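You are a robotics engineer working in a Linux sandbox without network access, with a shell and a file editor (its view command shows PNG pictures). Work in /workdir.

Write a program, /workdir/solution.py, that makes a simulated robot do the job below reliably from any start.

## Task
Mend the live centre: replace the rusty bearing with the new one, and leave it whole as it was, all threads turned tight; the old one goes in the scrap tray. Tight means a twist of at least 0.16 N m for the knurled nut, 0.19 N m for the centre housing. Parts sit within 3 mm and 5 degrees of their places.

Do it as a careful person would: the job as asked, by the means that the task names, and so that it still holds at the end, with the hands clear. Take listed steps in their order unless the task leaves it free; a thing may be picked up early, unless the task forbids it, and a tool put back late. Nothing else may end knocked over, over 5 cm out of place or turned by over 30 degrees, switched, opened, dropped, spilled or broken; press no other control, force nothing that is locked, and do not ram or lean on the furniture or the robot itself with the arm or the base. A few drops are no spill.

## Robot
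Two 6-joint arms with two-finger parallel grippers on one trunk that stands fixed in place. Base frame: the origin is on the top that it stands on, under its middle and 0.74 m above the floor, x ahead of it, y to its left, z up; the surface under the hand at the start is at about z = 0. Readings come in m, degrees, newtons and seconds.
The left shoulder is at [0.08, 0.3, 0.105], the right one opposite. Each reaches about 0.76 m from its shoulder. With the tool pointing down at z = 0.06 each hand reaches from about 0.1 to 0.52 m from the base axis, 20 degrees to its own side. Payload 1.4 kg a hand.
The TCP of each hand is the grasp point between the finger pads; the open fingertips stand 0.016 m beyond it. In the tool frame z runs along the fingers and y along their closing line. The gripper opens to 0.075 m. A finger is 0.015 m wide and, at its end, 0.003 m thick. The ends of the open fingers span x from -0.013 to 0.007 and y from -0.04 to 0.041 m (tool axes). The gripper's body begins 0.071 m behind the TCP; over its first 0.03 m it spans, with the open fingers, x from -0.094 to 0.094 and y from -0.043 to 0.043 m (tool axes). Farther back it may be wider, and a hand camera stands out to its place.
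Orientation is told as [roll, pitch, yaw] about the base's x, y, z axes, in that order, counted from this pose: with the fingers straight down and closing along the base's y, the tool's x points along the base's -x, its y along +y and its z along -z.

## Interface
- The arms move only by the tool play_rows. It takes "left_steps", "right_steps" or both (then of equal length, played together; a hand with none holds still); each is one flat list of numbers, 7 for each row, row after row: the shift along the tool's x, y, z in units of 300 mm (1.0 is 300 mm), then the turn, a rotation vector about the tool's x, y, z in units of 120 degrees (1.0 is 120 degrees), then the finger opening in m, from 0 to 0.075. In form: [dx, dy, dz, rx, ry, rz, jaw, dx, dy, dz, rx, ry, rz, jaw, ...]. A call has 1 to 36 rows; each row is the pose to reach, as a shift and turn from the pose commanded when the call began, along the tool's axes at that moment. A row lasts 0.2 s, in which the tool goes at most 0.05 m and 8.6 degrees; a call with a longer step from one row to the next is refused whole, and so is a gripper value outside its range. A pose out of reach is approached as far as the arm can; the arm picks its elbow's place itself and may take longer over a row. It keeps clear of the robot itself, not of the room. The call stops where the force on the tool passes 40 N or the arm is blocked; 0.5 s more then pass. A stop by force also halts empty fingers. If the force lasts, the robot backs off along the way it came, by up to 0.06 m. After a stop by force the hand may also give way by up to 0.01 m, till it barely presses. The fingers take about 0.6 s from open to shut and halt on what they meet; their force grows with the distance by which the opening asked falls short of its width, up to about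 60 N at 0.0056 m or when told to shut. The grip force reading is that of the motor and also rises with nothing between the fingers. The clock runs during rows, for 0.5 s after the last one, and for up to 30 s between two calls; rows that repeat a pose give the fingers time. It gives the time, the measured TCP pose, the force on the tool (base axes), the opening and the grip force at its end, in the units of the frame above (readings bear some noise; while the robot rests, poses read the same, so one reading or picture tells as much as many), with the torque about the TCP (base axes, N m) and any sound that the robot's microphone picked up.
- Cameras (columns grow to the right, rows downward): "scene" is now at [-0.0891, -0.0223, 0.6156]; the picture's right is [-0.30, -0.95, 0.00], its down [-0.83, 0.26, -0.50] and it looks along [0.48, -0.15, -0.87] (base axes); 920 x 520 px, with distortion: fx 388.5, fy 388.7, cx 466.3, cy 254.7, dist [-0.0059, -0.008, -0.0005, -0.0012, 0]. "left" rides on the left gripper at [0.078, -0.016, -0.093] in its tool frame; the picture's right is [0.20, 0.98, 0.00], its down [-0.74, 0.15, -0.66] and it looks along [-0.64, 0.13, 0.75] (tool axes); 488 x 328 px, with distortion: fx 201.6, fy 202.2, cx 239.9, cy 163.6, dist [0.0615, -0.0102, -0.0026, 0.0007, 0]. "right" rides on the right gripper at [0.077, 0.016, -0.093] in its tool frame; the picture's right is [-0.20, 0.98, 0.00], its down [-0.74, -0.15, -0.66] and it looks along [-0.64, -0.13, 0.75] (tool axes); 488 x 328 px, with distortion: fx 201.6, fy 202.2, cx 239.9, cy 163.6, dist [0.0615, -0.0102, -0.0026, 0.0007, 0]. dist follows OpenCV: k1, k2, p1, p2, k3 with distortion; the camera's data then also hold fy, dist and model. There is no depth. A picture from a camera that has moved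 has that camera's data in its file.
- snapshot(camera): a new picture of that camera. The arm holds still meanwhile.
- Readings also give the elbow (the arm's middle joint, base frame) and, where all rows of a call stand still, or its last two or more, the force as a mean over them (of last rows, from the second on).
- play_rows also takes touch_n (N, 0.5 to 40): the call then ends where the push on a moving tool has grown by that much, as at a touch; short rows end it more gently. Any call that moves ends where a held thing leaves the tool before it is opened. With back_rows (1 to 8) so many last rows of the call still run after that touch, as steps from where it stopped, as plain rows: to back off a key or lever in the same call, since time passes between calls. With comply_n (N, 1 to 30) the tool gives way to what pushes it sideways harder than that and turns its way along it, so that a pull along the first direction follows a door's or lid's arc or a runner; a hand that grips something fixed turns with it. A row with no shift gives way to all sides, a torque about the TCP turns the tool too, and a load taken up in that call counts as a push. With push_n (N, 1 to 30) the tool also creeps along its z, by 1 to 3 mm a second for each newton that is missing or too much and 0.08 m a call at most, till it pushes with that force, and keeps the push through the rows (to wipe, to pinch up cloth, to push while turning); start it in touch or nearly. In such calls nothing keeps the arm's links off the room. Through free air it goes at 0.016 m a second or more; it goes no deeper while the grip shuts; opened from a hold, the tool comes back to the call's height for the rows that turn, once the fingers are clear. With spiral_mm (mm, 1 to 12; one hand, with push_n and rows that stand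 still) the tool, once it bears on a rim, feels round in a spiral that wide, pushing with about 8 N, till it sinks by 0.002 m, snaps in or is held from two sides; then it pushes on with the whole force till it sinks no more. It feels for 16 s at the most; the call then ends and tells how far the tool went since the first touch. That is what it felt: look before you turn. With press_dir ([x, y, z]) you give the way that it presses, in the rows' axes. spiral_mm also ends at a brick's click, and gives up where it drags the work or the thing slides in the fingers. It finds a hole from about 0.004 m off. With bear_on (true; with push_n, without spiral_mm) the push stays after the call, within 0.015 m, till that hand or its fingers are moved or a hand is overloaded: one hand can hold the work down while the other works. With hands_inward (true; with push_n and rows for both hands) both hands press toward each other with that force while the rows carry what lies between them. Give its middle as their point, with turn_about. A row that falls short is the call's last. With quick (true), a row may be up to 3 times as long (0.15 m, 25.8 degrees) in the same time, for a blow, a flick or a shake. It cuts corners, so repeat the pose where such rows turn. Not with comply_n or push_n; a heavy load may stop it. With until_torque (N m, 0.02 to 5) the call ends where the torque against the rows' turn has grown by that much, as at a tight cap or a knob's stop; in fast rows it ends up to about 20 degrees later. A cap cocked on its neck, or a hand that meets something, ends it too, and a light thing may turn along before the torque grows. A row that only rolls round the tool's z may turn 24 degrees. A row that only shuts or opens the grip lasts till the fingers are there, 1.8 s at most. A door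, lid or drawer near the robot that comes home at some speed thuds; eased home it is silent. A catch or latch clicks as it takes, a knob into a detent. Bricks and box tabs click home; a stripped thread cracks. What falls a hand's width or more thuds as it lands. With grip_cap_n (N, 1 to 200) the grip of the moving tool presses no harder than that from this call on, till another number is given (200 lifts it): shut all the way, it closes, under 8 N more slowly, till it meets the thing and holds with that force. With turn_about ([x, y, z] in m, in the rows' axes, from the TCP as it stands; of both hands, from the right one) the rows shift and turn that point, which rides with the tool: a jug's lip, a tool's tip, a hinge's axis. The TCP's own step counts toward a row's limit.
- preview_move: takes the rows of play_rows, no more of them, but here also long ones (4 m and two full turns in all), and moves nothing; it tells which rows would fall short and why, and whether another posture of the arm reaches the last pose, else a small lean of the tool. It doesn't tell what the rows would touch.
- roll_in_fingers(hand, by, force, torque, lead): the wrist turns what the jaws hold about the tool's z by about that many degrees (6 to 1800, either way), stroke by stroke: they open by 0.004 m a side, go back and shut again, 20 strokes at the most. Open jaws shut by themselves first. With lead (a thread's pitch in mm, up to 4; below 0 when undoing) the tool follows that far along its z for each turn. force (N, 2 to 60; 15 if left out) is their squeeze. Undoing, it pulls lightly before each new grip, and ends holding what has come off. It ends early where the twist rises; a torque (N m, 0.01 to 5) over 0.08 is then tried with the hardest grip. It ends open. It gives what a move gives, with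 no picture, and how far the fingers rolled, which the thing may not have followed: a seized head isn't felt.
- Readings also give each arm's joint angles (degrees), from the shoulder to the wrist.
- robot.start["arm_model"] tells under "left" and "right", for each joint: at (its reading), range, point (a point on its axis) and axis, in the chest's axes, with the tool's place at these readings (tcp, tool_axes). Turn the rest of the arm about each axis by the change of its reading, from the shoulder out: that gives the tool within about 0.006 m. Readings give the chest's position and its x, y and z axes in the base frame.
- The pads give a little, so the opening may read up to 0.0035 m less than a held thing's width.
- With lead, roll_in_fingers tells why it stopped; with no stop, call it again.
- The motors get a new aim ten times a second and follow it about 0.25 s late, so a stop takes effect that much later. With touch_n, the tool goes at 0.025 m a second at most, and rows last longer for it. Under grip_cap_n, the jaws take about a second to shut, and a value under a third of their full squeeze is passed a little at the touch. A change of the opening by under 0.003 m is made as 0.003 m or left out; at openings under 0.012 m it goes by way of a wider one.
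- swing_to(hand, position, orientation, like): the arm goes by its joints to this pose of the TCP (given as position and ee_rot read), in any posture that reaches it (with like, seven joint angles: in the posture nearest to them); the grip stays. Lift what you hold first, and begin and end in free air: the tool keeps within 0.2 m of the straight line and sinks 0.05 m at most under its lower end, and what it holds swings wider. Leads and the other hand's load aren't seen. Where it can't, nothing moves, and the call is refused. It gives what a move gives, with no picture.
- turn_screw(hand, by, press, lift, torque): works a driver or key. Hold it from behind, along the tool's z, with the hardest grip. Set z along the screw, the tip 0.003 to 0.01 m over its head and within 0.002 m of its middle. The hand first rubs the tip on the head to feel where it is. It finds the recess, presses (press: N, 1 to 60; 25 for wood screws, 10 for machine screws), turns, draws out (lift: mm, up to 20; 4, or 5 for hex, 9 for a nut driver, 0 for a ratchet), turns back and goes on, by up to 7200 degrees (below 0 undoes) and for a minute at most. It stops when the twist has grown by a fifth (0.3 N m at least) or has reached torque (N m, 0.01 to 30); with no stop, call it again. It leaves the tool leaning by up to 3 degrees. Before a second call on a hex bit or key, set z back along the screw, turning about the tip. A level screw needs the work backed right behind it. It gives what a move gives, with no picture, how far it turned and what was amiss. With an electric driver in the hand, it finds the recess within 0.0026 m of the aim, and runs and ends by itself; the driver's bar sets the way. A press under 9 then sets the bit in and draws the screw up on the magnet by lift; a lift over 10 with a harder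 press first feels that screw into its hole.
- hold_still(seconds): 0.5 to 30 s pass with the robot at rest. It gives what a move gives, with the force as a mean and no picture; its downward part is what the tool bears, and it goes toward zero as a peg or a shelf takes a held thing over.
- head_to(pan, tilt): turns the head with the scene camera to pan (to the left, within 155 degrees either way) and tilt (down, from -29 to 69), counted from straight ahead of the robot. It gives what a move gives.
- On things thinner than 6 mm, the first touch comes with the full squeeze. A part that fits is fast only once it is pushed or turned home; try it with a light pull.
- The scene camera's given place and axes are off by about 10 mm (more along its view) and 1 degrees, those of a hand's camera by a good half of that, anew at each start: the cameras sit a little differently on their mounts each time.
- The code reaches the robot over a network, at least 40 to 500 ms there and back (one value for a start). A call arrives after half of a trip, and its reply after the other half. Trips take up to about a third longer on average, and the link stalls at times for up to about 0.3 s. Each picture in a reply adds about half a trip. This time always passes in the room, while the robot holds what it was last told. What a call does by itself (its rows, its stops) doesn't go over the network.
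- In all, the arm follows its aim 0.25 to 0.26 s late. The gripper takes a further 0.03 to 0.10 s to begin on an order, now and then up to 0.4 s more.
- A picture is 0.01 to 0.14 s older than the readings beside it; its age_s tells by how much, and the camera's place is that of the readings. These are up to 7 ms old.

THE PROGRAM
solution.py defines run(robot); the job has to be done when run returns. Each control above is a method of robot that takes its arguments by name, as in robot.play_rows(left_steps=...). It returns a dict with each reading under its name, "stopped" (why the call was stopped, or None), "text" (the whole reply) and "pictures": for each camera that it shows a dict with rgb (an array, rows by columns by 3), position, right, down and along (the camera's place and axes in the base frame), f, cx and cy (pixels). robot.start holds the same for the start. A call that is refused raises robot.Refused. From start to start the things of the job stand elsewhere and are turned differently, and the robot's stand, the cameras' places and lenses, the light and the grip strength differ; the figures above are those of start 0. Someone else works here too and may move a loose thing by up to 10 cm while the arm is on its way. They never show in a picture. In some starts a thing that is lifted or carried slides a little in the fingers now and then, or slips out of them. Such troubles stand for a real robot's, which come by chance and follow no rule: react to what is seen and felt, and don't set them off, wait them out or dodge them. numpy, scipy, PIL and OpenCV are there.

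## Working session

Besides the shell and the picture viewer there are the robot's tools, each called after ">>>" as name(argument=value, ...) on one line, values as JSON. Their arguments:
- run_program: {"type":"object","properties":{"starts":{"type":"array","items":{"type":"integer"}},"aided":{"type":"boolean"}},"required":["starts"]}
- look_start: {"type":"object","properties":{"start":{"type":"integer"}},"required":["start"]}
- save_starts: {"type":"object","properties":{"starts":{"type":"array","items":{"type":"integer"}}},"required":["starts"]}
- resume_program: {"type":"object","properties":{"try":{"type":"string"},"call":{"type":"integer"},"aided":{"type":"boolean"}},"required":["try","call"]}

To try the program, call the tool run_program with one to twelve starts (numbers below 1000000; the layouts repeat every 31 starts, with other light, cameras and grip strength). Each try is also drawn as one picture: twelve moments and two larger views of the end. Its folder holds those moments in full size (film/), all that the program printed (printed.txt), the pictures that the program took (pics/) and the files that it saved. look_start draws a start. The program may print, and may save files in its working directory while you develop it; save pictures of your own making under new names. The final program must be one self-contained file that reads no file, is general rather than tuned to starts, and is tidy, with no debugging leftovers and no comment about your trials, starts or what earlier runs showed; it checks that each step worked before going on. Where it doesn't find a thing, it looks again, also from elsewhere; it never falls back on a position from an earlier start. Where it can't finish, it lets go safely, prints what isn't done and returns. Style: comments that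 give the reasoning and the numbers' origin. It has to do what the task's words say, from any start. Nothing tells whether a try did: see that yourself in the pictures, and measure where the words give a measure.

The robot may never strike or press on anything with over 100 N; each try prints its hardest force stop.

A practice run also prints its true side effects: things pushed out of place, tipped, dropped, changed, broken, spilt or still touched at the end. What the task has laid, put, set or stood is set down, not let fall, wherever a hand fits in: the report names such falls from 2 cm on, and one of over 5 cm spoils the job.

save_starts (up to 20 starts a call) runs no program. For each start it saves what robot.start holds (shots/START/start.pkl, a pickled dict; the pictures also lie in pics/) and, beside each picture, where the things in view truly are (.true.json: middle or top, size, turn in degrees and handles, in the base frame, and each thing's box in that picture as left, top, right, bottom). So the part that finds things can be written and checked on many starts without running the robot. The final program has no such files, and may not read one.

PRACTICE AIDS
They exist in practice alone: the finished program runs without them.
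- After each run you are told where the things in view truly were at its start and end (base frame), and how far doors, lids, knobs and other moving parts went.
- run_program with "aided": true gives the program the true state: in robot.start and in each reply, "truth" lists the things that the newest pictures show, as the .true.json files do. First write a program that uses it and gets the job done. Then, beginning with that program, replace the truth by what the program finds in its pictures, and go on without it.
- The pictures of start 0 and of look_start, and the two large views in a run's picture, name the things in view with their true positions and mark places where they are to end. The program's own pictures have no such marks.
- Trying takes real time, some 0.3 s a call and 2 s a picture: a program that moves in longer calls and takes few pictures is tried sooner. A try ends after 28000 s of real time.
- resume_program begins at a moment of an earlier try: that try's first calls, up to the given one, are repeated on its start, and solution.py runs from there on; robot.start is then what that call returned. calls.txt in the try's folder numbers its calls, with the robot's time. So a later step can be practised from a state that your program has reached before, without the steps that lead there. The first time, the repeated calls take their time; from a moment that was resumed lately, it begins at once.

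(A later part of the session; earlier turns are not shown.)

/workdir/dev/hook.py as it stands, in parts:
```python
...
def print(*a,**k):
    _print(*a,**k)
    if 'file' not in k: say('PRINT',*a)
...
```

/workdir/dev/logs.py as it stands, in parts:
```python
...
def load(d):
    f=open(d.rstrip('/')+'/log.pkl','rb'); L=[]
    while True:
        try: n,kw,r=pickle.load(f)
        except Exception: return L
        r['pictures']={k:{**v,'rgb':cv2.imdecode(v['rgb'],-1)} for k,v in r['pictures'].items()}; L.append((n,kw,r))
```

```bash
cd /workdir; cat > /tmp/w/conf2.py <<'E'
import glob,pickle,numpy as np
D=[x for f in glob.glob('/tmp/w/conf_*.pkl') for x in pickle.load(open(f,'rb'))]
N=list(D[0]['res']); mer=lambda r:min(r[0],1.5*r[1],2*r[2]); tot=lambda r:r[0]+r[1]+2*r[2]
for sel,name in ((lambda x:x['kind']=='head','head'),(lambda x:x['kind']=='hand' and x['dist']<0.2,'hand near'),(lambda x:x['kind']=='hand' and x['dist']>=0.2,'hand far')):
    print(name); print(' '*20,*[f'{n[:9]:>11s}' for n in N])
    for t in N:
        S=[x for x in D if x['true']==t and sel(x)]
        if S: print(f'{t:15s}{len(S):4d} ',*[f"  {np.median([mer(x['res'][n]) for x in S]):.2f}/{(min if n==t else max)(mer(x['res'][n]) for x in S):.2f}" for n in N])
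print('cases where a false one passes 0.5')
for x in D:
    for n in N:
        if n!=x['true'] and mer(x['res'][n])>0.5: print(x['kind'],f"{x['dist']:.2f}",x['true'],'as',n,np.round(x['res'][n][:3],2),'own',np.round(x['res'][x['true']][:3],2),f"{tot(x['res'][n]):.2f} {tot(x['res'][x['true']]):.2f}")
E
python3 /tmp/w/conf2.py
```

```text
head
                       knurled n   green sea   red beari   distance    thrust ra   brass spa   rusty bea   new beari
knurled nut      39    0.97/0.94   0.00/0.01   -0.06/0.03   0.64/0.73   0.51/0.65   0.00/0.00   0.42/0.54   0.30/0.35
green seal       23    0.10/0.14   0.97/0.97   -0.07/-0.01   0.12/0.33   0.15/0.21   0.00/0.00   0.29/0.34   0.01/0.01
red bearing      17    0.65/0.73   0.00/0.00   0.32/0.17   0.75/0.82   0.32/0.38   0.00/0.00   0.47/0.62   0.10/0.12
distance ring    16    0.53/0.69   0.01/0.01   -0.05/0.05   0.94/0.58   0.25/0.32   0.00/0.01   0.36/0.48   0.10/0.12
thrust race      12    0.61/0.71   0.00/0.00   -0.12/-0.02   0.62/0.70   0.96/0.73   0.00/0.00   0.14/0.26   0.25/0.29
brass spacer      9    0.02/0.03   0.00/0.01   0.01/0.01   0.00/0.01   0.11/0.16   0.82/0.57   0.42/0.55   0.00/0.00
new bearing      35    0.79/0.91   0.00/0.00   -0.20/-0.12   0.58/0.71   0.76/1.00   0.00/0.00   0.01/0.17   0.86/0.59
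hand near
                       knurled n   green sea   red beari   distance    thrust ra   brass spa   rusty bea   new beari
knurled nut      11    0.88/0.76   0.00/0.00   -0.09/0.04   0.33/0.58   0.24/0.32   0.00/0.00   0.39/0.52   0.46/0.60
green seal       16    0.02/0.24   0.97/0.82   0.02/0.03   0.15/0.22   0.11/0.22   0.00/0.01   0.32/0.45   0.00/0.01
red bearing      10    0.38/0.61   0.00/0.00   1.00/1.00   0.61/0.70   0.19/0.72   0.00/0.00   0.48/0.64   0.12/0.19
distance ring     5    0.42/0.48   0.00/0.00   0.03/0.05   0.94/0.94   0.25/0.43   0.01/0.01   0.24/0.35   0.18/0.20
thrust race       6    0.70/0.73   0.00/0.00   0.05/0.06   0.48/0.59   0.86/0.84   0.00/0.00   0.37/0.45   0.30/0.30
brass spacer      4    0.00/0.00   0.00/0.00   0.01/0.01   0.00/0.00   0.18/0.21   0.89/0.82   0.35/0.43   0.02/0.02
rusty bearing     1    0.20/0.20   0.00/0.00   0.19/0.19   0.18/0.18   0.27/0.27   0.05/0.05   0.97/0.97   0.02/0.02
new bearing       2    0.44/0.55   0.00/0.00   0.03/0.03   0.43/0.48   0.24/0.32   0.00/0.00   0.00/0.00   0.96/0.92
hand far
                       knurled n   green sea   red beari   distance    thrust ra   brass spa   rusty bea   new beari
knurled nut      44    0.94/0.42   0.00/0.01   -0.11/0.04   0.45/0.61   0.32/0.57   0.00/0.00   0.42/0.61   0.32/0.54
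green seal       26    0.18/0.42   1.00/0.00   -0.13/0.03   0.09/0.58   0.09/0.26   0.01/0.01   0.33/0.45   0.01/0.19
red bearing      20    0.45/0.69   0.00/0.00   0.81/0.04   0.72/0.85   0.23/0.70   0.00/0.02   0.45/0.73   0.11/0.19
distance ring    13    0.39/0.52   0.01/0.01   -0.15/0.01   0.94/0.82   0.30/0.32   0.01/0.02   0.30/0.42   0.10/0.15
thrust race      13    0.67/0.94   0.00/0.01   0.04/0.07   0.58/0.82   0.84/0.49   0.00/0.01   0.29/0.56   0.24/0.30
brass spacer      5    0.01/0.52   0.00/0.00   0.00/0.03   0.00/0.48   0.13/0.38   0.82/0.01   0.36/0.52   0.00/0.19
new bearing      16    0.47/0.76   0.00/0.01   -0.09/0.05   0.56/0.76   0.30/0.51   0.00/0.01   0.03/0.45   0.95/0.02
cases where a false one passes 0.5
hand 0.29 new bearing as knurled nut [0.76 0.71 0.56] own [0.95 0.78 0.77] 2.59 3.26
hand 0.29 new bearing as distance ring [0.67 0.5  0.54] own [0.95 0.78 0.77] 2.24 3.26
head 0.69 new bearing as knurled nut [0.91 0.6  0.57] own [1.   0.65 0.66] 2.65 2.96
head 0.69 new bearing as distance ring [0.85 0.45 0.57] own [1.   0.65 0.66] 2.44 2.96
head 0.69 new bearing as thrust race [0.51 1.   0.79] own [1.   0.65 0.66] 3.09 2.96
head 0.69 new bearing as knurled nut [0.91 0.58 0.55] own [1.   0.62 0.62] 2.60 2.87
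head 0.69 new bearing as distance ring [0.85 0.44 0.55] own [1.   0.62 0.62] 2.39 2.87
head 0.64 knurled nut as distance ring [0.64 0.57 0.96] own [1.   0.96 0.97] 3.12 3.91
head 0.69 new bearing as knurled nut [0.85 0.6  0.53] own [1.   0.62 0.61] 2.52 2.84
head 0.69 new bearing as distance ring [0.88 0.44 0.53] own [1.   0.62 0.61] 2.39 2.84
head 0.69 new bearing as thrust race [0.51 1.   0.77] own [1.   0.62 0.61] 3.05 2.84
head 0.64 knurled nut as distance ring [0.64 0.56 0.96] own [1.   0.96 0.97] 3.12 3.90
head 0.69 new bearing as knurled nut [0.91 0.59 0.57] own [1.   0.67 0.7 ] 2.64 3.08
head 0.69 new bearing as distance ring [0.85 0.45 0.57] own [1.   0.67 0.7 ] 2.43 3.08
head 0.69 new bearing as thrust race [0.57 1.   0.74] own [1.   0.67 0.7 ] 3.05 3.08
head 0.65 distance ring as knurled nut [0.61 0.44 0.68] own [0.97 0.94 0.9 ] 2.41 3.71
head 0.67 red bearing as knurled nut [1.   0.85 0.34] own [1.   0.26 0.12] 2.53 1.50
head 0.67 red bearing as distance ring [0.85 0.5  0.45] own [1.   0.26 0.12] 2.24 1.50
head 0.64 knurled nut as distance ring [0.64 0.56 0.94] own [1.   0.96 0.94] 3.08 3.85
hand 0.23 red bearing as knurled nut [0.76 0.58 0.3 ] own [0.97 0.6  0.4 ] 1.93 2.36
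hand 0.23 red bearing as distance ring [0.58 0.88 0.47] own [0.97 0.6  0.4 ] 2.39 2.36
hand 0.23 red bearing as thrust race [0.65 0.57 0.49] own [0.97 0.6  0.4 ] 2.19 2.36
hand 0.23 red bearing as rusty bearing [0.73 0.55 0.4 ] own [0.97 0.6  0.4 ] 2.07 2.36
head 0.72 new bearing as knurled nut [0.82 0.55 0.61] own [0.92 0.61 0.68] 2.59 2.89
head 0.72 new bearing as distance ring [0.88 0.39 0.56] own [0.92 0.61 0.68] 2.39 2.89
head 0.72 new bearing as thrust race [0.62 1.   0.7 ] own [0.92 0.61 0.68] 3.03 2.89
head 0.70 brass spacer as rusty bearing [0.55 0.55 0.3 ] own [1.   0.71 0.33] 1.69 2.37
head 0.76 thrust race as distance ring [0.58 0.59 0.46] own [0.73 0.6  0.79] 2.08 2.91
head 0.64 distance ring as knurled nut [0.52 0.44 0.67] own [0.94 0.96 0.9 ] 2.28 3.69
head 0.67 red bearing as knurled nut [1.   0.84 0.35] own [1.   0.27 0.13] 2.53 1.52
head 0.67 red bearing as distance ring [0.82 0.51 0.47] own [1.   0.27 0.13] 2.26 1.52
head 0.67 red bearing as rusty bearing [0.64 0.79 0.31] own [1.   0.27 0.13] 2.05 1.52
head 0.64 knurled nut as distance ring [0.67 0.56 0.94] own [1.   0.96 0.94] 3.11 3.84
hand 0.31 brass spacer as knurled nut [0.52 0.54 0.53] own [0.55 0.56 0.  ] 2.11 1.11
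hand 0.32 thrust race as knurled nut [0.61 0.86 0.57] own [0.84 0.96 0.91] 2.61 3.62
hand 0.34 distance ring as knurled nut [0.52 0.45 0.7 ] own [0.91 0.98 0.86] 2.36 3.62
hand 0.33 red bearing as knurled nut [0.55 0.73 0.38] own [0.57 0.18 0.13] 2.04 1.02
hand 0.33 red bearing as distance ring [0.76 0.8  0.44] own [0.57 0.18 0.13] 2.43 1.02
hand 0.33 red bearing as rusty bearing [0.61 0.61 0.34] own [0.57 0.18 0.13] 1.89 1.02
hand 0.24 red bearing as distance ring [0.76 0.88 0.42] own [0.62 0.49 0.41] 2.47 1.92
hand 0.24 red bearing as rusty bearing [0.52 0.56 0.47] own [0.62 0.49 0.41] 2.01 1.92
hand 0.27 thrust race as knurled nut [0.76 0.84 0.58] own [0.76 0.94 0.91] 2.76 3.52
head 0.65 distance ring as knurled nut [0.52 0.45 0.69] own [1.   0.94 0.89] 2.34 3.72
head 0.67 red bearing as knurled nut [0.97 0.85 0.33] own [1.   0.28 0.13] 2.49 1.54
head 0.67 red bearing as distance ring [0.79 0.49 0.44] own [1.   0.28 0.13] 2.15 1.54
head 0.64 knurled nut as distance ring [0.64 0.56 0.95] own [0.94 0.95 0.95] 3.09 3.79
hand 0.16 red bearing as distance ring [0.58 0.46 0.42] own [1.   0.99 0.87] 1.87 3.73
hand 0.16 red bearing as rusty bearing [0.61 0.55 0.38] own [1.   0.99 0.87] 1.92 3.73
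hand 0.28 knurled nut as distance ring [0.55 0.64 0.94] own [0.94 0.99 0.93] 3.06 3.80
head 0.64 knurled nut as distance ring [0.67 0.56 0.94] own [0.94 0.95 0.95] 3.12 3.78
hand 0.17 knurled nut as rusty bearing [0.52 0.49 0.28] own [0.85 0.98 0.98] 1.57 3.79
hand 0.25 knurled nut as distance ring [0.61 0.51 0.94] own [0.94 0.99 0.98] 2.99 3.88
hand 0.28 knurled nut as rusty bearing [0.55 0.65 0.26] own [0.94 1.   0.97] 1.71 3.89
hand 0.15 new bearing as knurled nut [0.55 0.9  0.53] own [1.  1.  0.5] 2.50 2.99
head 0.65 knurled nut as rusty bearing [0.52 0.49 0.26] own [0.97 0.95 0.98] 1.52 3.88
hand 0.15 red bearing as distance ring [0.67 0.5  0.4 ] own [1.   0.99 0.79] 1.96 3.57
hand 0.15 red bearing as rusty bearing [0.52 0.5  0.42] own [1.   0.99 0.79] 1.86 3.57
head 0.65 knurled nut as distance ring [0.55 0.51 0.95] own [0.97 0.95 0.98] 2.95 3.87
head 0.64 new bearing as knurled nut [0.85 0.55 0.44] own [0.97 0.9  0.91] 2.27 3.69
head 0.64 new bearing as thrust race [0.81 1.   0.37] own [0.97 0.9  0.91] 2.54 3.69
head 0.64 new bearing as knurled nut [0.85 0.52 0.42] own [0.97 0.93 0.92] 2.21 3.74
head 0.64 new bearing as distance ring [0.85 0.35 0.43] own [0.97 0.93 0.92] 2.06 3.74
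head 0.64 new bearing as thrust race [0.81 1.   0.34] own [0.97 0.93 0.92] 2.48 3.74
head 0.64 new bearing as knurled nut [0.85 0.55 0.44] own [0.97 0.94 0.96] 2.27 3.82
head 0.64 new bearing as distance ring [0.76 0.37 0.45] own [0.97 0.94 0.96] 2.02 3.82
head 0.64 new bearing as thrust race [0.84 1.   0.31] own [0.97 0.94 0.96] 2.46 3.82
head 0.68 knurled nut as distance ring [0.61 0.59 0.93] own [1.   0.98 0.93] 3.05 3.85
head 0.64 new bearing as knurled nut [0.88 0.56 0.44] own [0.97 0.91 0.92] 2.32 3.71
head 0.64 new bearing as distance ring [0.85 0.36 0.44] own [0.97 0.91 0.92] 2.09 3.71
head 0.64 new bearing as thrust race [0.73 1.   0.36] own [0.97 0.91 0.92] 2.45 3.71
head 0.68 knurled nut as distance ring [0.67 0.59 0.91] own [0.97 0.98 0.89] 3.08 3.72
head 0.68 knurled nut as thrust race [0.51 0.78 0.92] own [0.97 0.98 0.89] 3.14 3.72
head 0.64 new bearing as knurled nut [0.85 0.56 0.44] own [0.97 0.94 0.95] 2.30 3.82
head 0.64 new bearing as distance ring [0.67 0.36 0.42] own [0.97 0.94 0.95] 1.87 3.82
head 0.64 new bearing as thrust race [0.81 1.   0.31] own [0.97 0.94 0.95] 2.42 3.82
head 0.73 red bearing as knurled nut [0.82 0.89 0.32] own [0.7  0.15 0.1 ] 2.35 1.06
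head 0.73 red bearing as distance ring [0.85 0.57 0.38] own [0.7  0.15 0.1 ] 2.18 1.06
head 0.73 red bearing as rusty bearing [0.58 0.74 0.25] own [0.7  0.15 0.1 ] 1.82 1.06
head 0.68 knurled nut as distance ring [0.64 0.58 0.94] own [1.   0.97 0.96] 3.09 3.89
head 0.68 knurled nut as thrust race [0.59 0.8  0.76] own [1.   0.97 0.96] 2.91 3.89
head 0.64 new bearing as knurled nut [0.85 0.54 0.39] own [0.95 0.91 0.88] 2.16 3.63
head 0.64 new bearing as distance ring [0.88 0.35 0.4 ] own [0.95 0.91 0.88] 2.02 3.63
head 0.64 new bearing as thrust race [0.78 1.   0.34] own [0.95 0.91 0.88] 2.47 3.63
head 0.64 new bearing as knurled nut [0.85 0.55 0.43] own [0.97 0.94 0.96] 2.27 3.84
head 0.64 new bearing as distance ring [0.76 0.36 0.44] own [0.97 0.94 0.96] 2.01 3.84
head 0.64 new bearing as thrust race [0.76 1.   0.28] own [0.97 0.94 0.96] 2.32 3.84
head 0.66 thrust race as knurled nut [0.85 0.85 0.27] own [1.   0.93 0.66] 2.24 3.26
head 0.66 thrust race as distance ring [0.61 0.46 0.38] own [1.   0.93 0.66] 1.84 3.26
head 0.68 knurled nut as distance ring [0.61 0.59 0.93] own [1.   0.98 0.93] 3.04 3.85
head 0.68 knurled nut as thrust race [0.57 0.79 0.85] own [1.   0.98 0.93] 3.05 3.85
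head 0.68 knurled nut as rusty bearing [0.52 0.54 0.26] own [1.   0.98 0.93] 1.57 3.85
hand 0.26 thrust race as knurled nut [0.94 0.74 0.49] own [0.68 0.66 0.86] 2.66 3.06
hand 0.26 thrust race as distance ring [0.58 0.55 0.54] own [0.68 0.66 0.86] 2.20 3.06
hand 0.26 thrust race as rusty bearing [0.79 0.67 0.28] own [0.68 0.66 0.86] 2.02 3.06
head 0.66 thrust race as knurled nut [0.85 0.83 0.29] own [1.   0.91 0.68] 2.25 3.27
head 0.66 thrust race as distance ring [0.58 0.44 0.4 ] own [1.   0.91 0.68] 1.82 3.27
head 0.68 knurled nut as distance ring [0.58 0.61 0.92] own [0.97 0.98 0.89] 3.03 3.72
hand 0.32 thrust race as knurled nut [0.82 0.76 0.62] own [0.86 0.85 0.95] 2.81 3.61
hand 0.32 thrust race as distance ring [0.82 0.65 0.67] own [0.86 0.85 0.95] 2.80 3.61
hand 0.31 knurled nut as distance ring [0.55 0.66 0.94] own [0.97 0.99 0.94] 3.09 3.84
hand 0.31 knurled nut as thrust race [0.57 0.76 0.75] own [0.97 0.99 0.94] 2.83 3.84
hand 0.16 thrust race as knurled nut [0.67 0.66 0.82] own [0.89 0.98 0.93] 2.98 3.74
hand 0.16 thrust race as distance ring [0.52 0.49 0.79] own [0.89 0.98 0.93] 2.58 3.74
hand 0.16 knurled nut as new bearing [0.62 0.44 0.3 ] own [0.94 0.96 0.93] 1.66 3.76
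hand 0.12 knurled nut as new bearing [0.51 0.43 0.26] own [0.76 0.89 0.99] 1.46 3.63
head 0.68 knurled nut as distance ring [0.67 0.6  0.91] own [0.97 0.98 0.89] 3.09 3.73
head 0.68 knurled nut as thrust race [0.54 0.76 0.89] own [0.97 0.98 0.89] 3.09 3.73
hand 0.31 knurled nut as distance ring [0.55 0.69 0.92] own [0.94 1.   0.94] 3.07 3.81
hand 0.34 new bearing as distance ring [0.67 0.62 0.48] own [0.95 0.86 0.88] 2.25 3.57
head 0.66 new bearing as knurled nut [0.7  0.64 0.37] own [1.   1.   0.93] 2.08 3.86
head 0.66 new bearing as distance ring [0.73 0.36 0.36] own [1.   1.   0.93] 1.81 3.86
hand 0.20 new bearing as knurled nut [0.58 0.83 0.49] own [1.   1.   0.69] 2.38 3.39
hand 0.20 new bearing as distance ring [0.55 0.5  0.44] own [1.   1.   0.69] 1.93 3.39
hand 0.40 new bearing as distance ring [0.61 0.83 0.59] own [0.68 0.65 0.74] 2.60 2.81
hand 0.40 new bearing as thrust race [0.51 0.96 0.76] own [0.68 0.65 0.74] 3.00 2.81
hand 0.25 new bearing as distance ring [0.55 0.63 0.36] own [1.  1.  0.8] 1.90 3.60
hand 0.56 brass spacer as rusty bearing [0.52 0.5  0.29] own [0.48 0.55 0.1 ] 1.60 1.24
head 0.70 thrust race as knurled nut [0.61 0.81 0.43] own [0.78 1.   0.69] 2.26 3.15
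head 0.70 thrust race as distance ring [0.58 0.52 0.37] own [0.78 1.   0.69] 1.84 3.15
head 0.76 distance ring as knurled nut [0.7  0.44 0.6 ] own [1.   0.96 0.85] 2.33 3.65
head 0.69 red bearing as knurled nut [0.73 0.88 0.39] own [0.81 0.38 0.16] 2.38 1.51
head 0.69 red bearing as distance ring [0.88 0.5  0.42] own [0.81 0.38 0.16] 2.22 1.51
head 0.64 knurled nut as rusty bearing [0.55 0.5  0.27] own [0.94 0.94 0.98] 1.58 3.83
hand 0.15 thrust race as knurled nut [0.7  0.72 0.69] own [0.84 1.   0.98] 2.80 3.81
hand 0.24 knurled nut as rusty bearing [0.55 0.63 0.28] own [0.94 0.99 0.96] 1.73 3.86
head 0.69 red bearing as knurled nut [0.7  0.87 0.4 ] own [0.81 0.38 0.16] 2.36 1.51
head 0.69 red bearing as distance ring [0.88 0.5  0.42] own [0.81 0.38 0.16] 2.22 1.51
hand 0.28 knurled nut as distance ring [0.52 0.61 0.89] own [0.94 1.   0.97] 2.89 3.87
head 0.64 new bearing as knurled nut [0.7  0.57 0.43] own [1.   1.   0.95] 2.12 3.90
head 0.64 new bearing as distance ring [0.76 0.35 0.42] own [1.   1.   0.95] 1.94 3.90
head 0.64 new bearing as knurled nut [0.73 0.56 0.43] own [1.   1.   0.95] 2.15 3.89
head 0.64 new bearing as distance ring [0.7  0.37 0.42] own [1.   1.   0.95] 1.90 3.89
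hand 0.21 red bearing as distance ring [0.79 0.57 0.43] own [1.   0.69 0.42] 2.21 2.52
hand 0.21 red bearing as thrust race [0.65 0.81 0.37] own [1.   0.69 0.42] 2.19 2.52
hand 0.20 red bearing as distance ring [0.55 0.51 0.38] own [1.   1.   0.83] 1.82 3.66
hand 0.20 thrust race as knurled nut [0.67 0.73 0.37] own [0.86 1.   0.8 ] 2.13 3.47
hand 0.29 thrust race as knurled nut [0.67 0.61 0.34] own [0.89 0.95 0.75] 1.97 3.34
head 0.79 red bearing as distance ring [0.76 0.62 0.37] own [0.59 0.42 0.35] 2.12 1.71
head 0.64 knurled nut as distance ring [0.67 0.57 0.92] own [0.97 0.96 0.96] 3.07 3.84
head 0.64 knurled nut as thrust race [0.54 0.78 0.7 ] own [0.97 0.96 0.96] 2.71 3.84
< truncated lines 170-226 >
...distance ring [0.67 0.47 0.44] own [1.   0.96 0.75] 2.01 3.46
head 0.64 distance ring as knurled nut [0.58 0.44 0.64] own [0.94 0.95 0.88] 2.30 3.66
head 0.68 red bearing as knurled nut [0.97 0.86 0.34] own [0.78 0.22 0.13] 2.50 1.27
head 0.68 red bearing as distance ring [0.76 0.51 0.42] own [0.78 0.22 0.13] 2.11 1.27
head 0.68 red bearing as rusty bearing [0.61 0.88 0.29] own [0.78 0.22 0.13] 2.06 1.27
head 0.70 knurled nut as distance ring [0.58 0.61 0.96] own [0.94 0.98 0.91] 3.10 3.75
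head 0.70 knurled nut as thrust race [0.57 0.8  0.86] own [0.94 0.98 0.91] 3.09 3.75
hand 0.13 red bearing as distance ring [0.73 0.38 0.38] own [1.   1.   0.88] 1.86 3.76
head 0.68 red bearing as knurled nut [0.97 0.86 0.32] own [0.81 0.22 0.12] 2.47 1.28
head 0.68 red bearing as distance ring [0.73 0.5  0.41] own [0.81 0.22 0.12] 2.04 1.28
head 0.68 red bearing as rusty bearing [0.55 0.88 0.27] own [0.81 0.22 0.12] 1.97 1.28
hand 0.31 knurled nut as distance ring [0.55 0.67 0.96] own [0.94 0.99 0.92] 3.14 3.77
hand 0.16 red bearing as distance ring [0.64 0.48 0.41] own [1.   0.99 0.86] 1.94 3.71
hand 0.16 red bearing as rusty bearing [0.52 0.51 0.35] own [1.   0.99 0.86] 1.73 3.71
head 0.66 new bearing as knurled nut [0.88 0.56 0.49] own [0.86 0.73 0.81] 2.43 3.21
head 0.66 new bearing as distance ring [0.76 0.35 0.48] own [0.86 0.73 0.81] 2.06 3.21
head 0.66 new bearing as thrust race [0.76 1.   0.53] own [0.86 0.73 0.81] 2.81 3.21
head 0.66 new bearing as knurled nut [0.79 0.57 0.5 ] own [0.81 0.74 0.82] 2.36 3.19
head 0.66 new bearing as distance ring [0.7  0.37 0.49] own [0.81 0.74 0.82] 2.04 3.19
head 0.66 new bearing as thrust race [0.76 1.   0.51] own [0.81 0.74 0.82] 2.79 3.19
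head 0.65 knurled nut as distance ring [0.67 0.55 0.95] own [0.97 0.95 0.97] 3.13 3.87
head 0.66 new bearing as knurled nut [0.73 0.6  0.57] own [0.84 0.91 0.97] 2.46 3.68
head 0.66 new bearing as distance ring [0.82 0.36 0.49] own [0.84 0.91 0.97] 2.15 3.68
head 0.66 new bearing as thrust race [0.78 1.   0.32] own [0.84 0.91 0.97] 2.43 3.68
head 0.65 knurled nut as distance ring [0.64 0.56 0.95] own [0.97 0.95 0.96] 3.10 3.85
hand 0.31 new bearing as distance ring [0.76 0.58 0.56] own [0.84 0.73 0.82] 2.46 3.21
hand 0.37 knurled nut as rusty bearing [0.61 0.57 0.3 ] own [0.79 0.79 0.84] 1.79 3.27
hand 0.20 thrust race as knurled nut [0.61 0.72 0.62] own [0.95 1.   0.97] 2.56 3.89
hand 0.22 new bearing as distance ring [0.67 0.68 0.49] own [0.54 0.44 0.44] 2.32 1.86
hand 0.28 green seal as distance ring [0.58 0.55 0.52] own [0.39 0.49 0.  ] 2.16 0.88
hand 0.18 red bearing as distance ring [0.52 0.57 0.33] own [1.  1.  0.9] 1.74 3.80
hand 0.34 thrust race as knurled nut [0.55 0.91 0.5 ] own [1.   0.96 0.86] 2.46 3.67
hand 0.34 thrust race as distance ring [0.55 0.66 0.5 ] own [1.   0.96 0.86] 2.20 3.67
hand 0.28 red bearing as distance ring [0.82 0.48 0.42] own [1.   0.72 0.49] 2.13 2.71
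hand 0.28 red bearing as rusty bearing [0.52 0.7  0.3 ] own [1.   0.72 0.49] 1.82 2.71
head 0.65 knurled nut as distance ring [0.52 0.54 0.94] own [0.97 0.96 0.95] 2.94 3.82
hand 0.30 red bearing as distance ring [0.79 0.64 0.48] own [0.81 0.18 0.16] 2.39 1.32
hand 0.15 red bearing as knurled nut [0.61 0.72 0.41] own [1.  1.  0.8] 2.15 3.60
hand 0.15 red bearing as distance ring [0.58 0.51 0.35] own [1.  1.  0.8] 1.80 3.60
hand 0.15 red bearing as rusty bearing [0.64 0.49 0.47] own [1.  1.  0.8] 2.07 3.60
head 0.65 knurled nut as distance ring [0.67 0.56 0.94] own [0.97 0.96 0.95] 3.11 3.82
hand 0.23 red bearing as distance ring [0.73 0.56 0.36] own [1.   1.   0.87] 2.02 3.74
hand 0.22 red bearing as distance ring [0.58 0.58 0.35] own [1.   1.   0.87] 1.86 3.75
hand 0.26 thrust race as knurled nut [0.67 0.52 0.47] own [0.57 0.5  0.76] 2.12 2.60
hand 0.26 thrust race as distance ring [0.76 0.53 0.52] own [0.57 0.5  0.76] 2.33 2.60
hand 0.21 red bearing as distance ring [0.52 0.59 0.34] own [1.   1.   0.86] 1.79 3.73
hand 0.25 thrust race as knurled nut [0.82 0.73 0.46] own [0.68 0.84 0.74] 2.46 3.00
hand 0.25 thrust race as distance ring [0.73 0.65 0.42] own [0.68 0.84 0.74] 2.21 3.00
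hand 0.20 red bearing as distance ring [0.52 0.61 0.33] own [1.   1.   0.82] 1.78 3.63
hand 0.23 thrust race as knurled nut [0.73 0.99 0.37] own [0.81 1.   0.8 ] 2.46 3.41
hand 0.23 thrust race as distance ring [0.58 0.59 0.39] own [0.81 1.   0.8 ] 1.95 3.41
head 0.68 new bearing as knurled nut [0.94 0.59 0.46] own [0.76 0.73 0.81] 2.46 3.11
head 0.68 new bearing as distance ring [0.82 0.46 0.48] own [0.76 0.73 0.81] 2.23 3.11
head 0.68 new bearing as thrust race [0.92 1.   0.48] own [0.76 0.73 0.81] 2.88 3.11
head 0.70 thrust race as knurled nut [0.64 0.84 0.35] own [0.92 0.96 0.7 ] 2.18 3.28
head 0.70 thrust race as distance ring [0.58 0.49 0.38] own [0.92 0.96 0.7 ] 1.83 3.28
head 0.65 distance ring as knurled nut [0.55 0.42 0.65] own [0.94 0.97 0.89] 2.27 3.68
head 0.73 red bearing as knurled nut [0.88 0.87 0.36] own [0.81 0.13 0.08] 2.48 1.11
head 0.73 red bearing as distance ring [0.85 0.55 0.43] own [0.81 0.13 0.08] 2.26 1.11
head 0.68 knurled nut as distance ring [0.61 0.58 0.94] own [0.94 0.97 0.91] 3.06 3.73
head 0.68 knurled nut as thrust race [0.51 0.87 0.9 ] own [0.94 0.97 0.91] 3.18 3.73
head 0.70 thrust race as knurled nut [0.55 0.88 0.28] own [0.95 0.96 0.68] 1.99 3.28
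head 0.70 thrust race as distance ring [0.61 0.51 0.38] own [0.95 0.96 0.68] 1.87 3.28
head 0.65 distance ring as knurled nut [0.52 0.43 0.66] own [0.91 0.97 0.89] 2.27 3.66
head 0.68 knurled nut as distance ring [0.67 0.58 0.93] own [0.94 0.97 0.92] 3.11 3.75
head 0.68 knurled nut as thrust race [0.51 0.9  0.9 ] own [0.94 0.97 0.92] 3.22 3.75
hand 0.31 thrust race as knurled nut [0.55 0.5  0.42] own [0.49 0.68 0.79] 1.88 2.75
hand 0.31 thrust race as distance ring [0.64 0.55 0.44] own [0.49 0.68 0.79] 2.06 2.75
hand 0.30 knurled nut as distance ring [0.58 0.69 0.93] own [0.91 1.   0.93] 3.12 3.77
hand 0.15 thrust race as knurled nut [0.73 0.81 0.68] own [0.86 0.97 0.83] 2.90 3.50
hand 0.15 thrust race as distance ring [0.61 0.39 0.62] own [0.86 0.97 0.83] 2.23 3.50
hand 0.14 knurled nut as new bearing [0.65 0.44 0.26] own [0.88 0.9  1.  ] 1.60 3.78
hand 0.22 red bearing as knurled nut [0.52 0.57 0.36] own [1.   1.   0.88] 1.80 3.75
hand 0.22 red bearing as distance ring [0.61 0.58 0.35] own [1.   1.   0.88] 1.88 3.75
head 0.68 knurled nut as distance ring [0.61 0.58 0.94] own [0.94 0.98 0.92] 3.07 3.75
head 0.68 knurled nut as thrust race [0.54 0.86 0.89] own [0.94 0.98 0.92] 3.18 3.75
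hand 0.20 knurled nut as distance ring [0.58 0.44 0.93] own [0.88 0.99 0.98] 2.87 3.83
hand 0.28 knurled nut as distance ring [0.52 0.65 0.91] own [0.94 1.   0.96] 2.98 3.85
head 0.72 new bearing as knurled nut [0.88 0.61 0.59] own [0.68 0.58 0.67] 2.66 2.60
head 0.72 new bearing as distance ring [0.88 0.46 0.54] own [0.68 0.58 0.67] 2.42 2.60
head 0.72 new bearing as thrust race [1.   1.   0.65] own [0.68 0.58 0.67] 3.31 2.60
head 0.72 new bearing as knurled nut [0.76 0.43 0.57] own [0.59 0.44 0.52] 2.32 2.07
head 0.72 new bearing as distance ring [0.85 0.35 0.52] own [0.59 0.44 0.52] 2.24 2.07
head 0.72 new bearing as thrust race [0.84 0.86 0.73] own [0.59 0.44 0.52] 3.16 2.07
head 0.72 new bearing as knurled nut [0.64 0.35 0.75] own [0.68 0.48 0.6 ] 2.49 2.35
head 0.72 new bearing as thrust race [0.97 0.97 0.7 ] own [0.68 0.48 0.6 ] 3.36 2.35
head 0.68 knurled nut as distance ring [0.7  0.62 0.95] own [1.   0.98 0.94] 3.21 3.86
head 0.68 knurled nut as thrust race [0.59 0.82 0.79] own [1.   0.98 0.94] 2.99 3.86
head 0.72 new bearing as knurled nut [0.91 0.62 0.55] own [0.62 0.56 0.65] 2.62 2.48
head 0.72 new bearing as distance ring [0.82 0.46 0.51] own [0.62 0.56 0.65] 2.31 2.48
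head 0.72 new bearing as thrust race [1.   1.   0.65] own [0.62 0.56 0.65] 3.30 2.48
head 0.72 new bearing as knurled nut [0.91 0.61 0.58] own [0.62 0.58 0.68] 2.68 2.56
head 0.72 new bearing as distance ring [0.91 0.47 0.55] own [0.62 0.58 0.68] 2.47 2.56
head 0.72 new bearing as thrust race [1.   1.   0.64] own [0.62 0.58 0.68] 3.29 2.56
head 0.68 red bearing as knurled nut [0.97 0.88 0.32] own [0.81 0.25 0.18] 2.48 1.42
head 0.68 red bearing as distance ring [0.76 0.51 0.41] own [0.81 0.25 0.18] 2.09 1.42
head 0.68 knurled nut as distance ring [0.64 0.63 0.94] own [0.97 0.98 0.91] 3.14 3.76
head 0.68 knurled nut as thrust race [0.65 0.76 0.86] own [0.97 0.98 0.91] 3.13 3.76
head 0.72 new bearing as knurled nut [0.91 0.6  0.57] own [0.65 0.56 0.65] 2.65 2.52
head 0.72 new bearing as distance ring [0.79 0.46 0.54] own [0.65 0.56 0.65] 2.32 2.52
head 0.72 new bearing as thrust race [1.   1.   0.65] own [0.65 0.56 0.65] 3.30 2.52
head 0.68 red bearing as knurled nut [0.97 0.88 0.32] own [0.73 0.32 0.24] 2.50 1.53
head 0.68 red bearing as distance ring [0.82 0.51 0.44] own [0.73 0.32 0.24] 2.21 1.53
head 0.68 knurled nut as distance ring [0.7  0.63 0.94] own [0.97 0.98 0.93] 3.20 3.81
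head 0.68 knurled nut as thrust race [0.62 0.81 0.84] own [0.97 0.98 0.93] 3.11 3.81
head 0.72 new bearing as knurled nut [0.91 0.61 0.57] own [0.7  0.59 0.69] 2.66 2.67
head 0.72 new bearing as distance ring [0.91 0.46 0.54] own [0.7  0.59 0.69] 2.46 2.67
head 0.72 new bearing as thrust race [1.   1.   0.63] own [0.7  0.59 0.69] 3.26 2.67
head 0.71 thrust race as knurled nut [0.61 0.93 0.45] own [1.   1.   0.79] 2.44 3.59
head 0.71 thrust race as distance ring [0.67 0.57 0.45] own [1.   1.   0.79] 2.14 3.59
head 0.79 distance ring as knurled nut [0.55 0.5  0.59] own [1.   0.94 0.83] 2.22 3.61
head 0.68 red bearing as knurled nut [0.97 0.88 0.32] own [0.81 0.25 0.17] 2.49 1.40
head 0.68 red bearing as distance ring [0.76 0.51 0.41] own [0.81 0.25 0.17] 2.10 1.40
head 0.68 knurled nut as distance ring [0.67 0.62 0.93] own [0.97 0.99 0.91] 3.15 3.78
head 0.68 knurled nut as thrust race [0.59 0.72 0.86] own [0.97 0.99 0.91] 3.03 3.78
hand 0.30 red bearing as knurled nut [0.76 0.63 0.35] own [0.68 0.4  0.37] 2.08 1.82
hand 0.30 red bearing as rusty bearing [0.55 0.45 0.52] own [0.68 0.4  0.37] 2.03 1.82
head 0.71 thrust race as knurled nut [0.58 0.93 0.44] own [0.97 1.   0.78] 2.38 3.53
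head 0.71 thrust race as distance ring [0.64 0.56 0.44] own [0.97 1.   0.78] 2.07 3.53
head 0.68 red bearing as knurled nut [0.97 0.87 0.31] own [0.81 0.25 0.17] 2.47 1.41
head 0.68 red bearing as distance ring [0.76 0.5  0.4 ] own [0.81 0.25 0.17] 2.07 1.41
head 0.68 knurled nut as distance ring [0.7  0.63 0.93] own [0.97 0.98 0.92] 3.20 3.78
head 0.68 knurled nut as thrust race [0.57 0.72 0.84] own [0.97 0.98 0.92] 2.97 3.78
hand 0.35 thrust race as distance ring [0.58 0.68 0.51] own [0.84 0.99 0.89] 2.28 3.61
hand 0.32 red bearing as knurled nut [0.52 0.81 0.4 ] own [1.   0.42 0.33] 2.12 2.07
hand 0.32 red bearing as distance ring [0.85 0.68 0.44] own [1.   0.42 0.33] 2.41 2.07
hand 0.32 red bearing as thrust race [0.7  0.5  0.41] own [1.   0.42 0.33] 2.02 2.07
hand 0.32 red bearing as rusty bearing [0.55 0.6  0.31] own [1.   0.42 0.33] 1.78 2.07
head 0.71 thrust race as knurled nut [0.61 0.93 0.44] own [0.95 1.   0.78] 2.41 3.50
head 0.71 thrust race as distance ring [0.67 0.56 0.44] own [0.95 1.   0.78] 2.10 3.50
head 0.79 distance ring as knurled nut [0.55 0.39 0.84] own [0.58 0.45 0.92] 2.61 2.86
head 0.68 red bearing as knurled nut [0.97 0.87 0.32] own [0.78 0.25 0.17] 2.48 1.38
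head 0.68 red bearing as distance ring [0.73 0.52 0.41] own [0.78 0.25 0.17] 2.06 1.38
head 0.68 knurled nut as distance ring [0.64 0.63 0.93] own [0.97 0.98 0.92] 3.14 3.79
head 0.68 knurled nut as thrust race [0.54 0.8  0.85] own [0.97 0.98 0.92] 3.05 3.79
hand 0.32 distance ring as knurled nut [0.52 0.49 0.69] own [0.97 0.99 0.89] 2.39 3.74
hand 0.32 red bearing as knurled nut [0.58 0.8  0.39] own [1.   0.46 0.35] 2.16 2.15
hand 0.32 red bearing as distance ring [0.85 0.7  0.43] own [1.   0.46 0.35] 2.42 2.15
hand 0.32 red bearing as knurled nut [0.55 0.85 0.4 ] own [1.   0.51 0.37] 2.19 2.26
hand 0.32 red bearing as distance ring [0.79 0.69 0.43] own [1.   0.51 0.37] 2.33 2.26
hand 0.32 red bearing as rusty bearing [0.61 0.55 0.35] own [1.   0.51 0.37] 1.85 2.26
hand 0.29 knurled nut as rusty bearing [0.55 0.59 0.27] own [0.94 0.99 0.94] 1.68 3.80
hand 0.16 red bearing as distance ring [0.7  0.53 0.42] own [1.   0.97 0.84] 2.07 3.64
hand 0.14 knurled nut as new bearing [0.62 0.46 0.27] own [0.88 0.93 0.96] 1.63 3.72
hand 0.26 knurled nut as distance ring [0.52 0.58 0.92] own [0.94 0.99 0.93] 2.92 3.78
hand 0.27 knurled nut as distance ring [0.55 0.59 0.9 ] own [0.94 0.98 0.94] 2.93 3.80
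hand 0.27 knurled nut as rusty bearing [0.61 0.63 0.26] own [0.94 0.98 0.94] 1.75 3.80
hand 0.28 new bearing as knurled nut [0.73 0.83 0.52] own [1.   0.99 0.91] 2.60 3.82
hand 0.28 new bearing as distance ring [0.7  0.52 0.45] own [1.   0.99 0.91] 2.12 3.82
head 0.64 new bearing as knurled nut [0.85 0.51 0.55] own [0.65 0.64 0.75] 2.45 2.79
head 0.64 new bearing as distance ring [0.61 0.37 0.55] own [0.65 0.64 0.75] 2.09 2.79
head 0.64 new bearing as thrust race [0.86 1.   0.57] own [0.65 0.64 0.75] 3.01 2.79
head 0.64 new bearing as knurled nut [0.85 0.5  0.53] own [0.81 0.62 0.72] 2.41 2.87
head 0.64 new bearing as distance ring [0.67 0.36 0.53] own [0.81 0.62 0.72] 2.09 2.87
head 0.64 new bearing as thrust race [0.84 1.   0.6 ] own [0.81 0.62 0.72] 3.03 2.87
hand 0.24 new bearing as knurled nut [0.73 0.77 0.47] own [1.  1.  0.8] 2.44 3.61
hand 0.24 new bearing as distance ring [0.61 0.49 0.4 ] own [1.  1.  0.8] 1.90 3.61
hand 0.22 new bearing as knurled nut [0.64 0.76 0.49] own [1.   1.   0.77] 2.38 3.54
hand 0.22 new bearing as distance ring [0.55 0.48 0.42] own [1.   1.   0.77] 1.85 3.54
hand 0.21 new bearing as knurled nut [0.55 0.8  0.5 ] own [1.   1.   0.79] 2.34 3.58
hand 0.21 new bearing as distance ring [0.55 0.49 0.41] own [1.   1.   0.79] 1.86 3.58
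hand 0.21 new bearing as distance ring [0.55 0.52 0.41] own [1.   1.   0.81] 1.88 3.62
hand 0.26 thrust race as knurled nut [0.67 0.8  0.3 ] own [1.   1.   0.72] 2.05 3.44
head 0.82 thrust race as knurled nut [0.61 0.89 0.49] own [0.92 0.79 0.8 ] 2.47 3.30
head 0.82 thrust race as distance ring [0.7  0.58 0.43] own [0.92 0.79 0.8 ] 2.14 3.30
head 0.81 distance ring as knurled nut [0.7  0.46 0.59] own [1.   0.92 0.78] 2.33 3.47
head 0.66 knurled nut as distance ring [0.64 0.57 0.94] own [0.97 0.96 0.94] 3.09 3.80
head 0.66 knurled nut as thrust race [0.51 0.76 0.85] own [0.97 0.96 0.94] 2.98 3.80
hand 0.15 thrust race as knurled nut [0.73 0.83 0.67] own [0.86 0.99 0.91] 2.91 3.67
head 0.66 knurled nut as distance ring [0.64 0.56 0.94] own [0.94 0.96 0.94] 3.09 3.78
hand 0.31 knurled nut as distance ring [0.55 0.63 0.91] own [0.94 0.99 0.94] 3.00 3.81
hand 0.15 knurled nut as new bearing [0.59 0.47 0.27] own [0.76 0.93 0.96] 1.60 3.62
hand 0.29 knurled nut as distance ring [0.55 0.63 0.9 ] own [0.97 0.99 0.94] 2.98 3.84
hand 0.29 knurled nut as rusty bearing [0.55 0.71 0.25] own [0.97 0.99 0.94] 1.76 3.84
```

```bash
cd /workdir; cat > /tmp/w/conf3.py <<'E'
import glob,pickle,numpy as np
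D=[x for f in glob.glob('/tmp/w/conf_*.pkl') for x in pickle.load(open(f,'rb'))]
N=list(D[0]['res']); mer=lambda r:min(r[0],1.5*r[1],2*r[2]); tot=lambda r:r[0]+r[1]+2*r[2]
for lo,hi in ((0,0.17),(0.17,0.2),(0.2,0.25),(0.25,0.3)):
    S=[x for x in D if x['kind']=='hand' and lo<x['dist']<=hi]
    m=[mer(x['res'][x['true']])-max(mer(x['res'][n]) for n in N if n!=x['true']) for x in S]
    t=[tot(x['res'][x['true']])-max(tot(x['res'][n]) for n in N if n!=x['true']) for x in S]
    print(lo,hi,len(S),'merit margin',np.sort(m)[:4].round(2),'total margin',np.sort(t)[:4].round(2),'own merit',np.sort([mer(x['res'][x['true']]) for x in S])[:4].round(2))
E
python3 /tmp/w/conf3.py; grep -h "  loose" runs/05[03]_start*/out.txt | sed -E 's/ *loose (.*) \[([-0-9.]+):.*/\1 \2/' | awk '{v=$NF; $NF=""; n[$0]++; if(v<0.8) l[$0]++; if(v<0.7) k[$0]++} END{for(a in n) print a,n[a],l[a]+0,k[a]+0}'
```

```text
0 0.17 42 merit margin [0.14 0.14 0.14 0.14] total margin [0.48 0.49 0.59 0.76] own merit [0.76 0.76 0.76 0.79]
0.17 0.2 13 merit margin [0.28 0.3  0.34 0.48] total margin [0.43 0.95 1.33 1.56] own merit [0.88 0.94 0.94 0.94]
0.2 0.25 33 merit margin [-0.14 -0.13  0.04  0.06] total margin [-0.55 -0.46 -0.12 -0.03] own merit [0.42 0.54 0.62 0.79]
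0.25 0.3 51 merit margin [-0.57 -0.52 -0.42 -0.4 ] total margin [-1.84 -1.75 -1.58 -1.48] own merit [0.   0.01 0.02 0.05]
red bearing  23 1 1
rusty bearing  26 23 23
knurled nut  50 14 14
distance ring  23 0 0
thrust race  23 3 1
centre housing  52 3 0
green seal  24 2 2
brass spacer  24 4 3
new bearing  27 4 2
```

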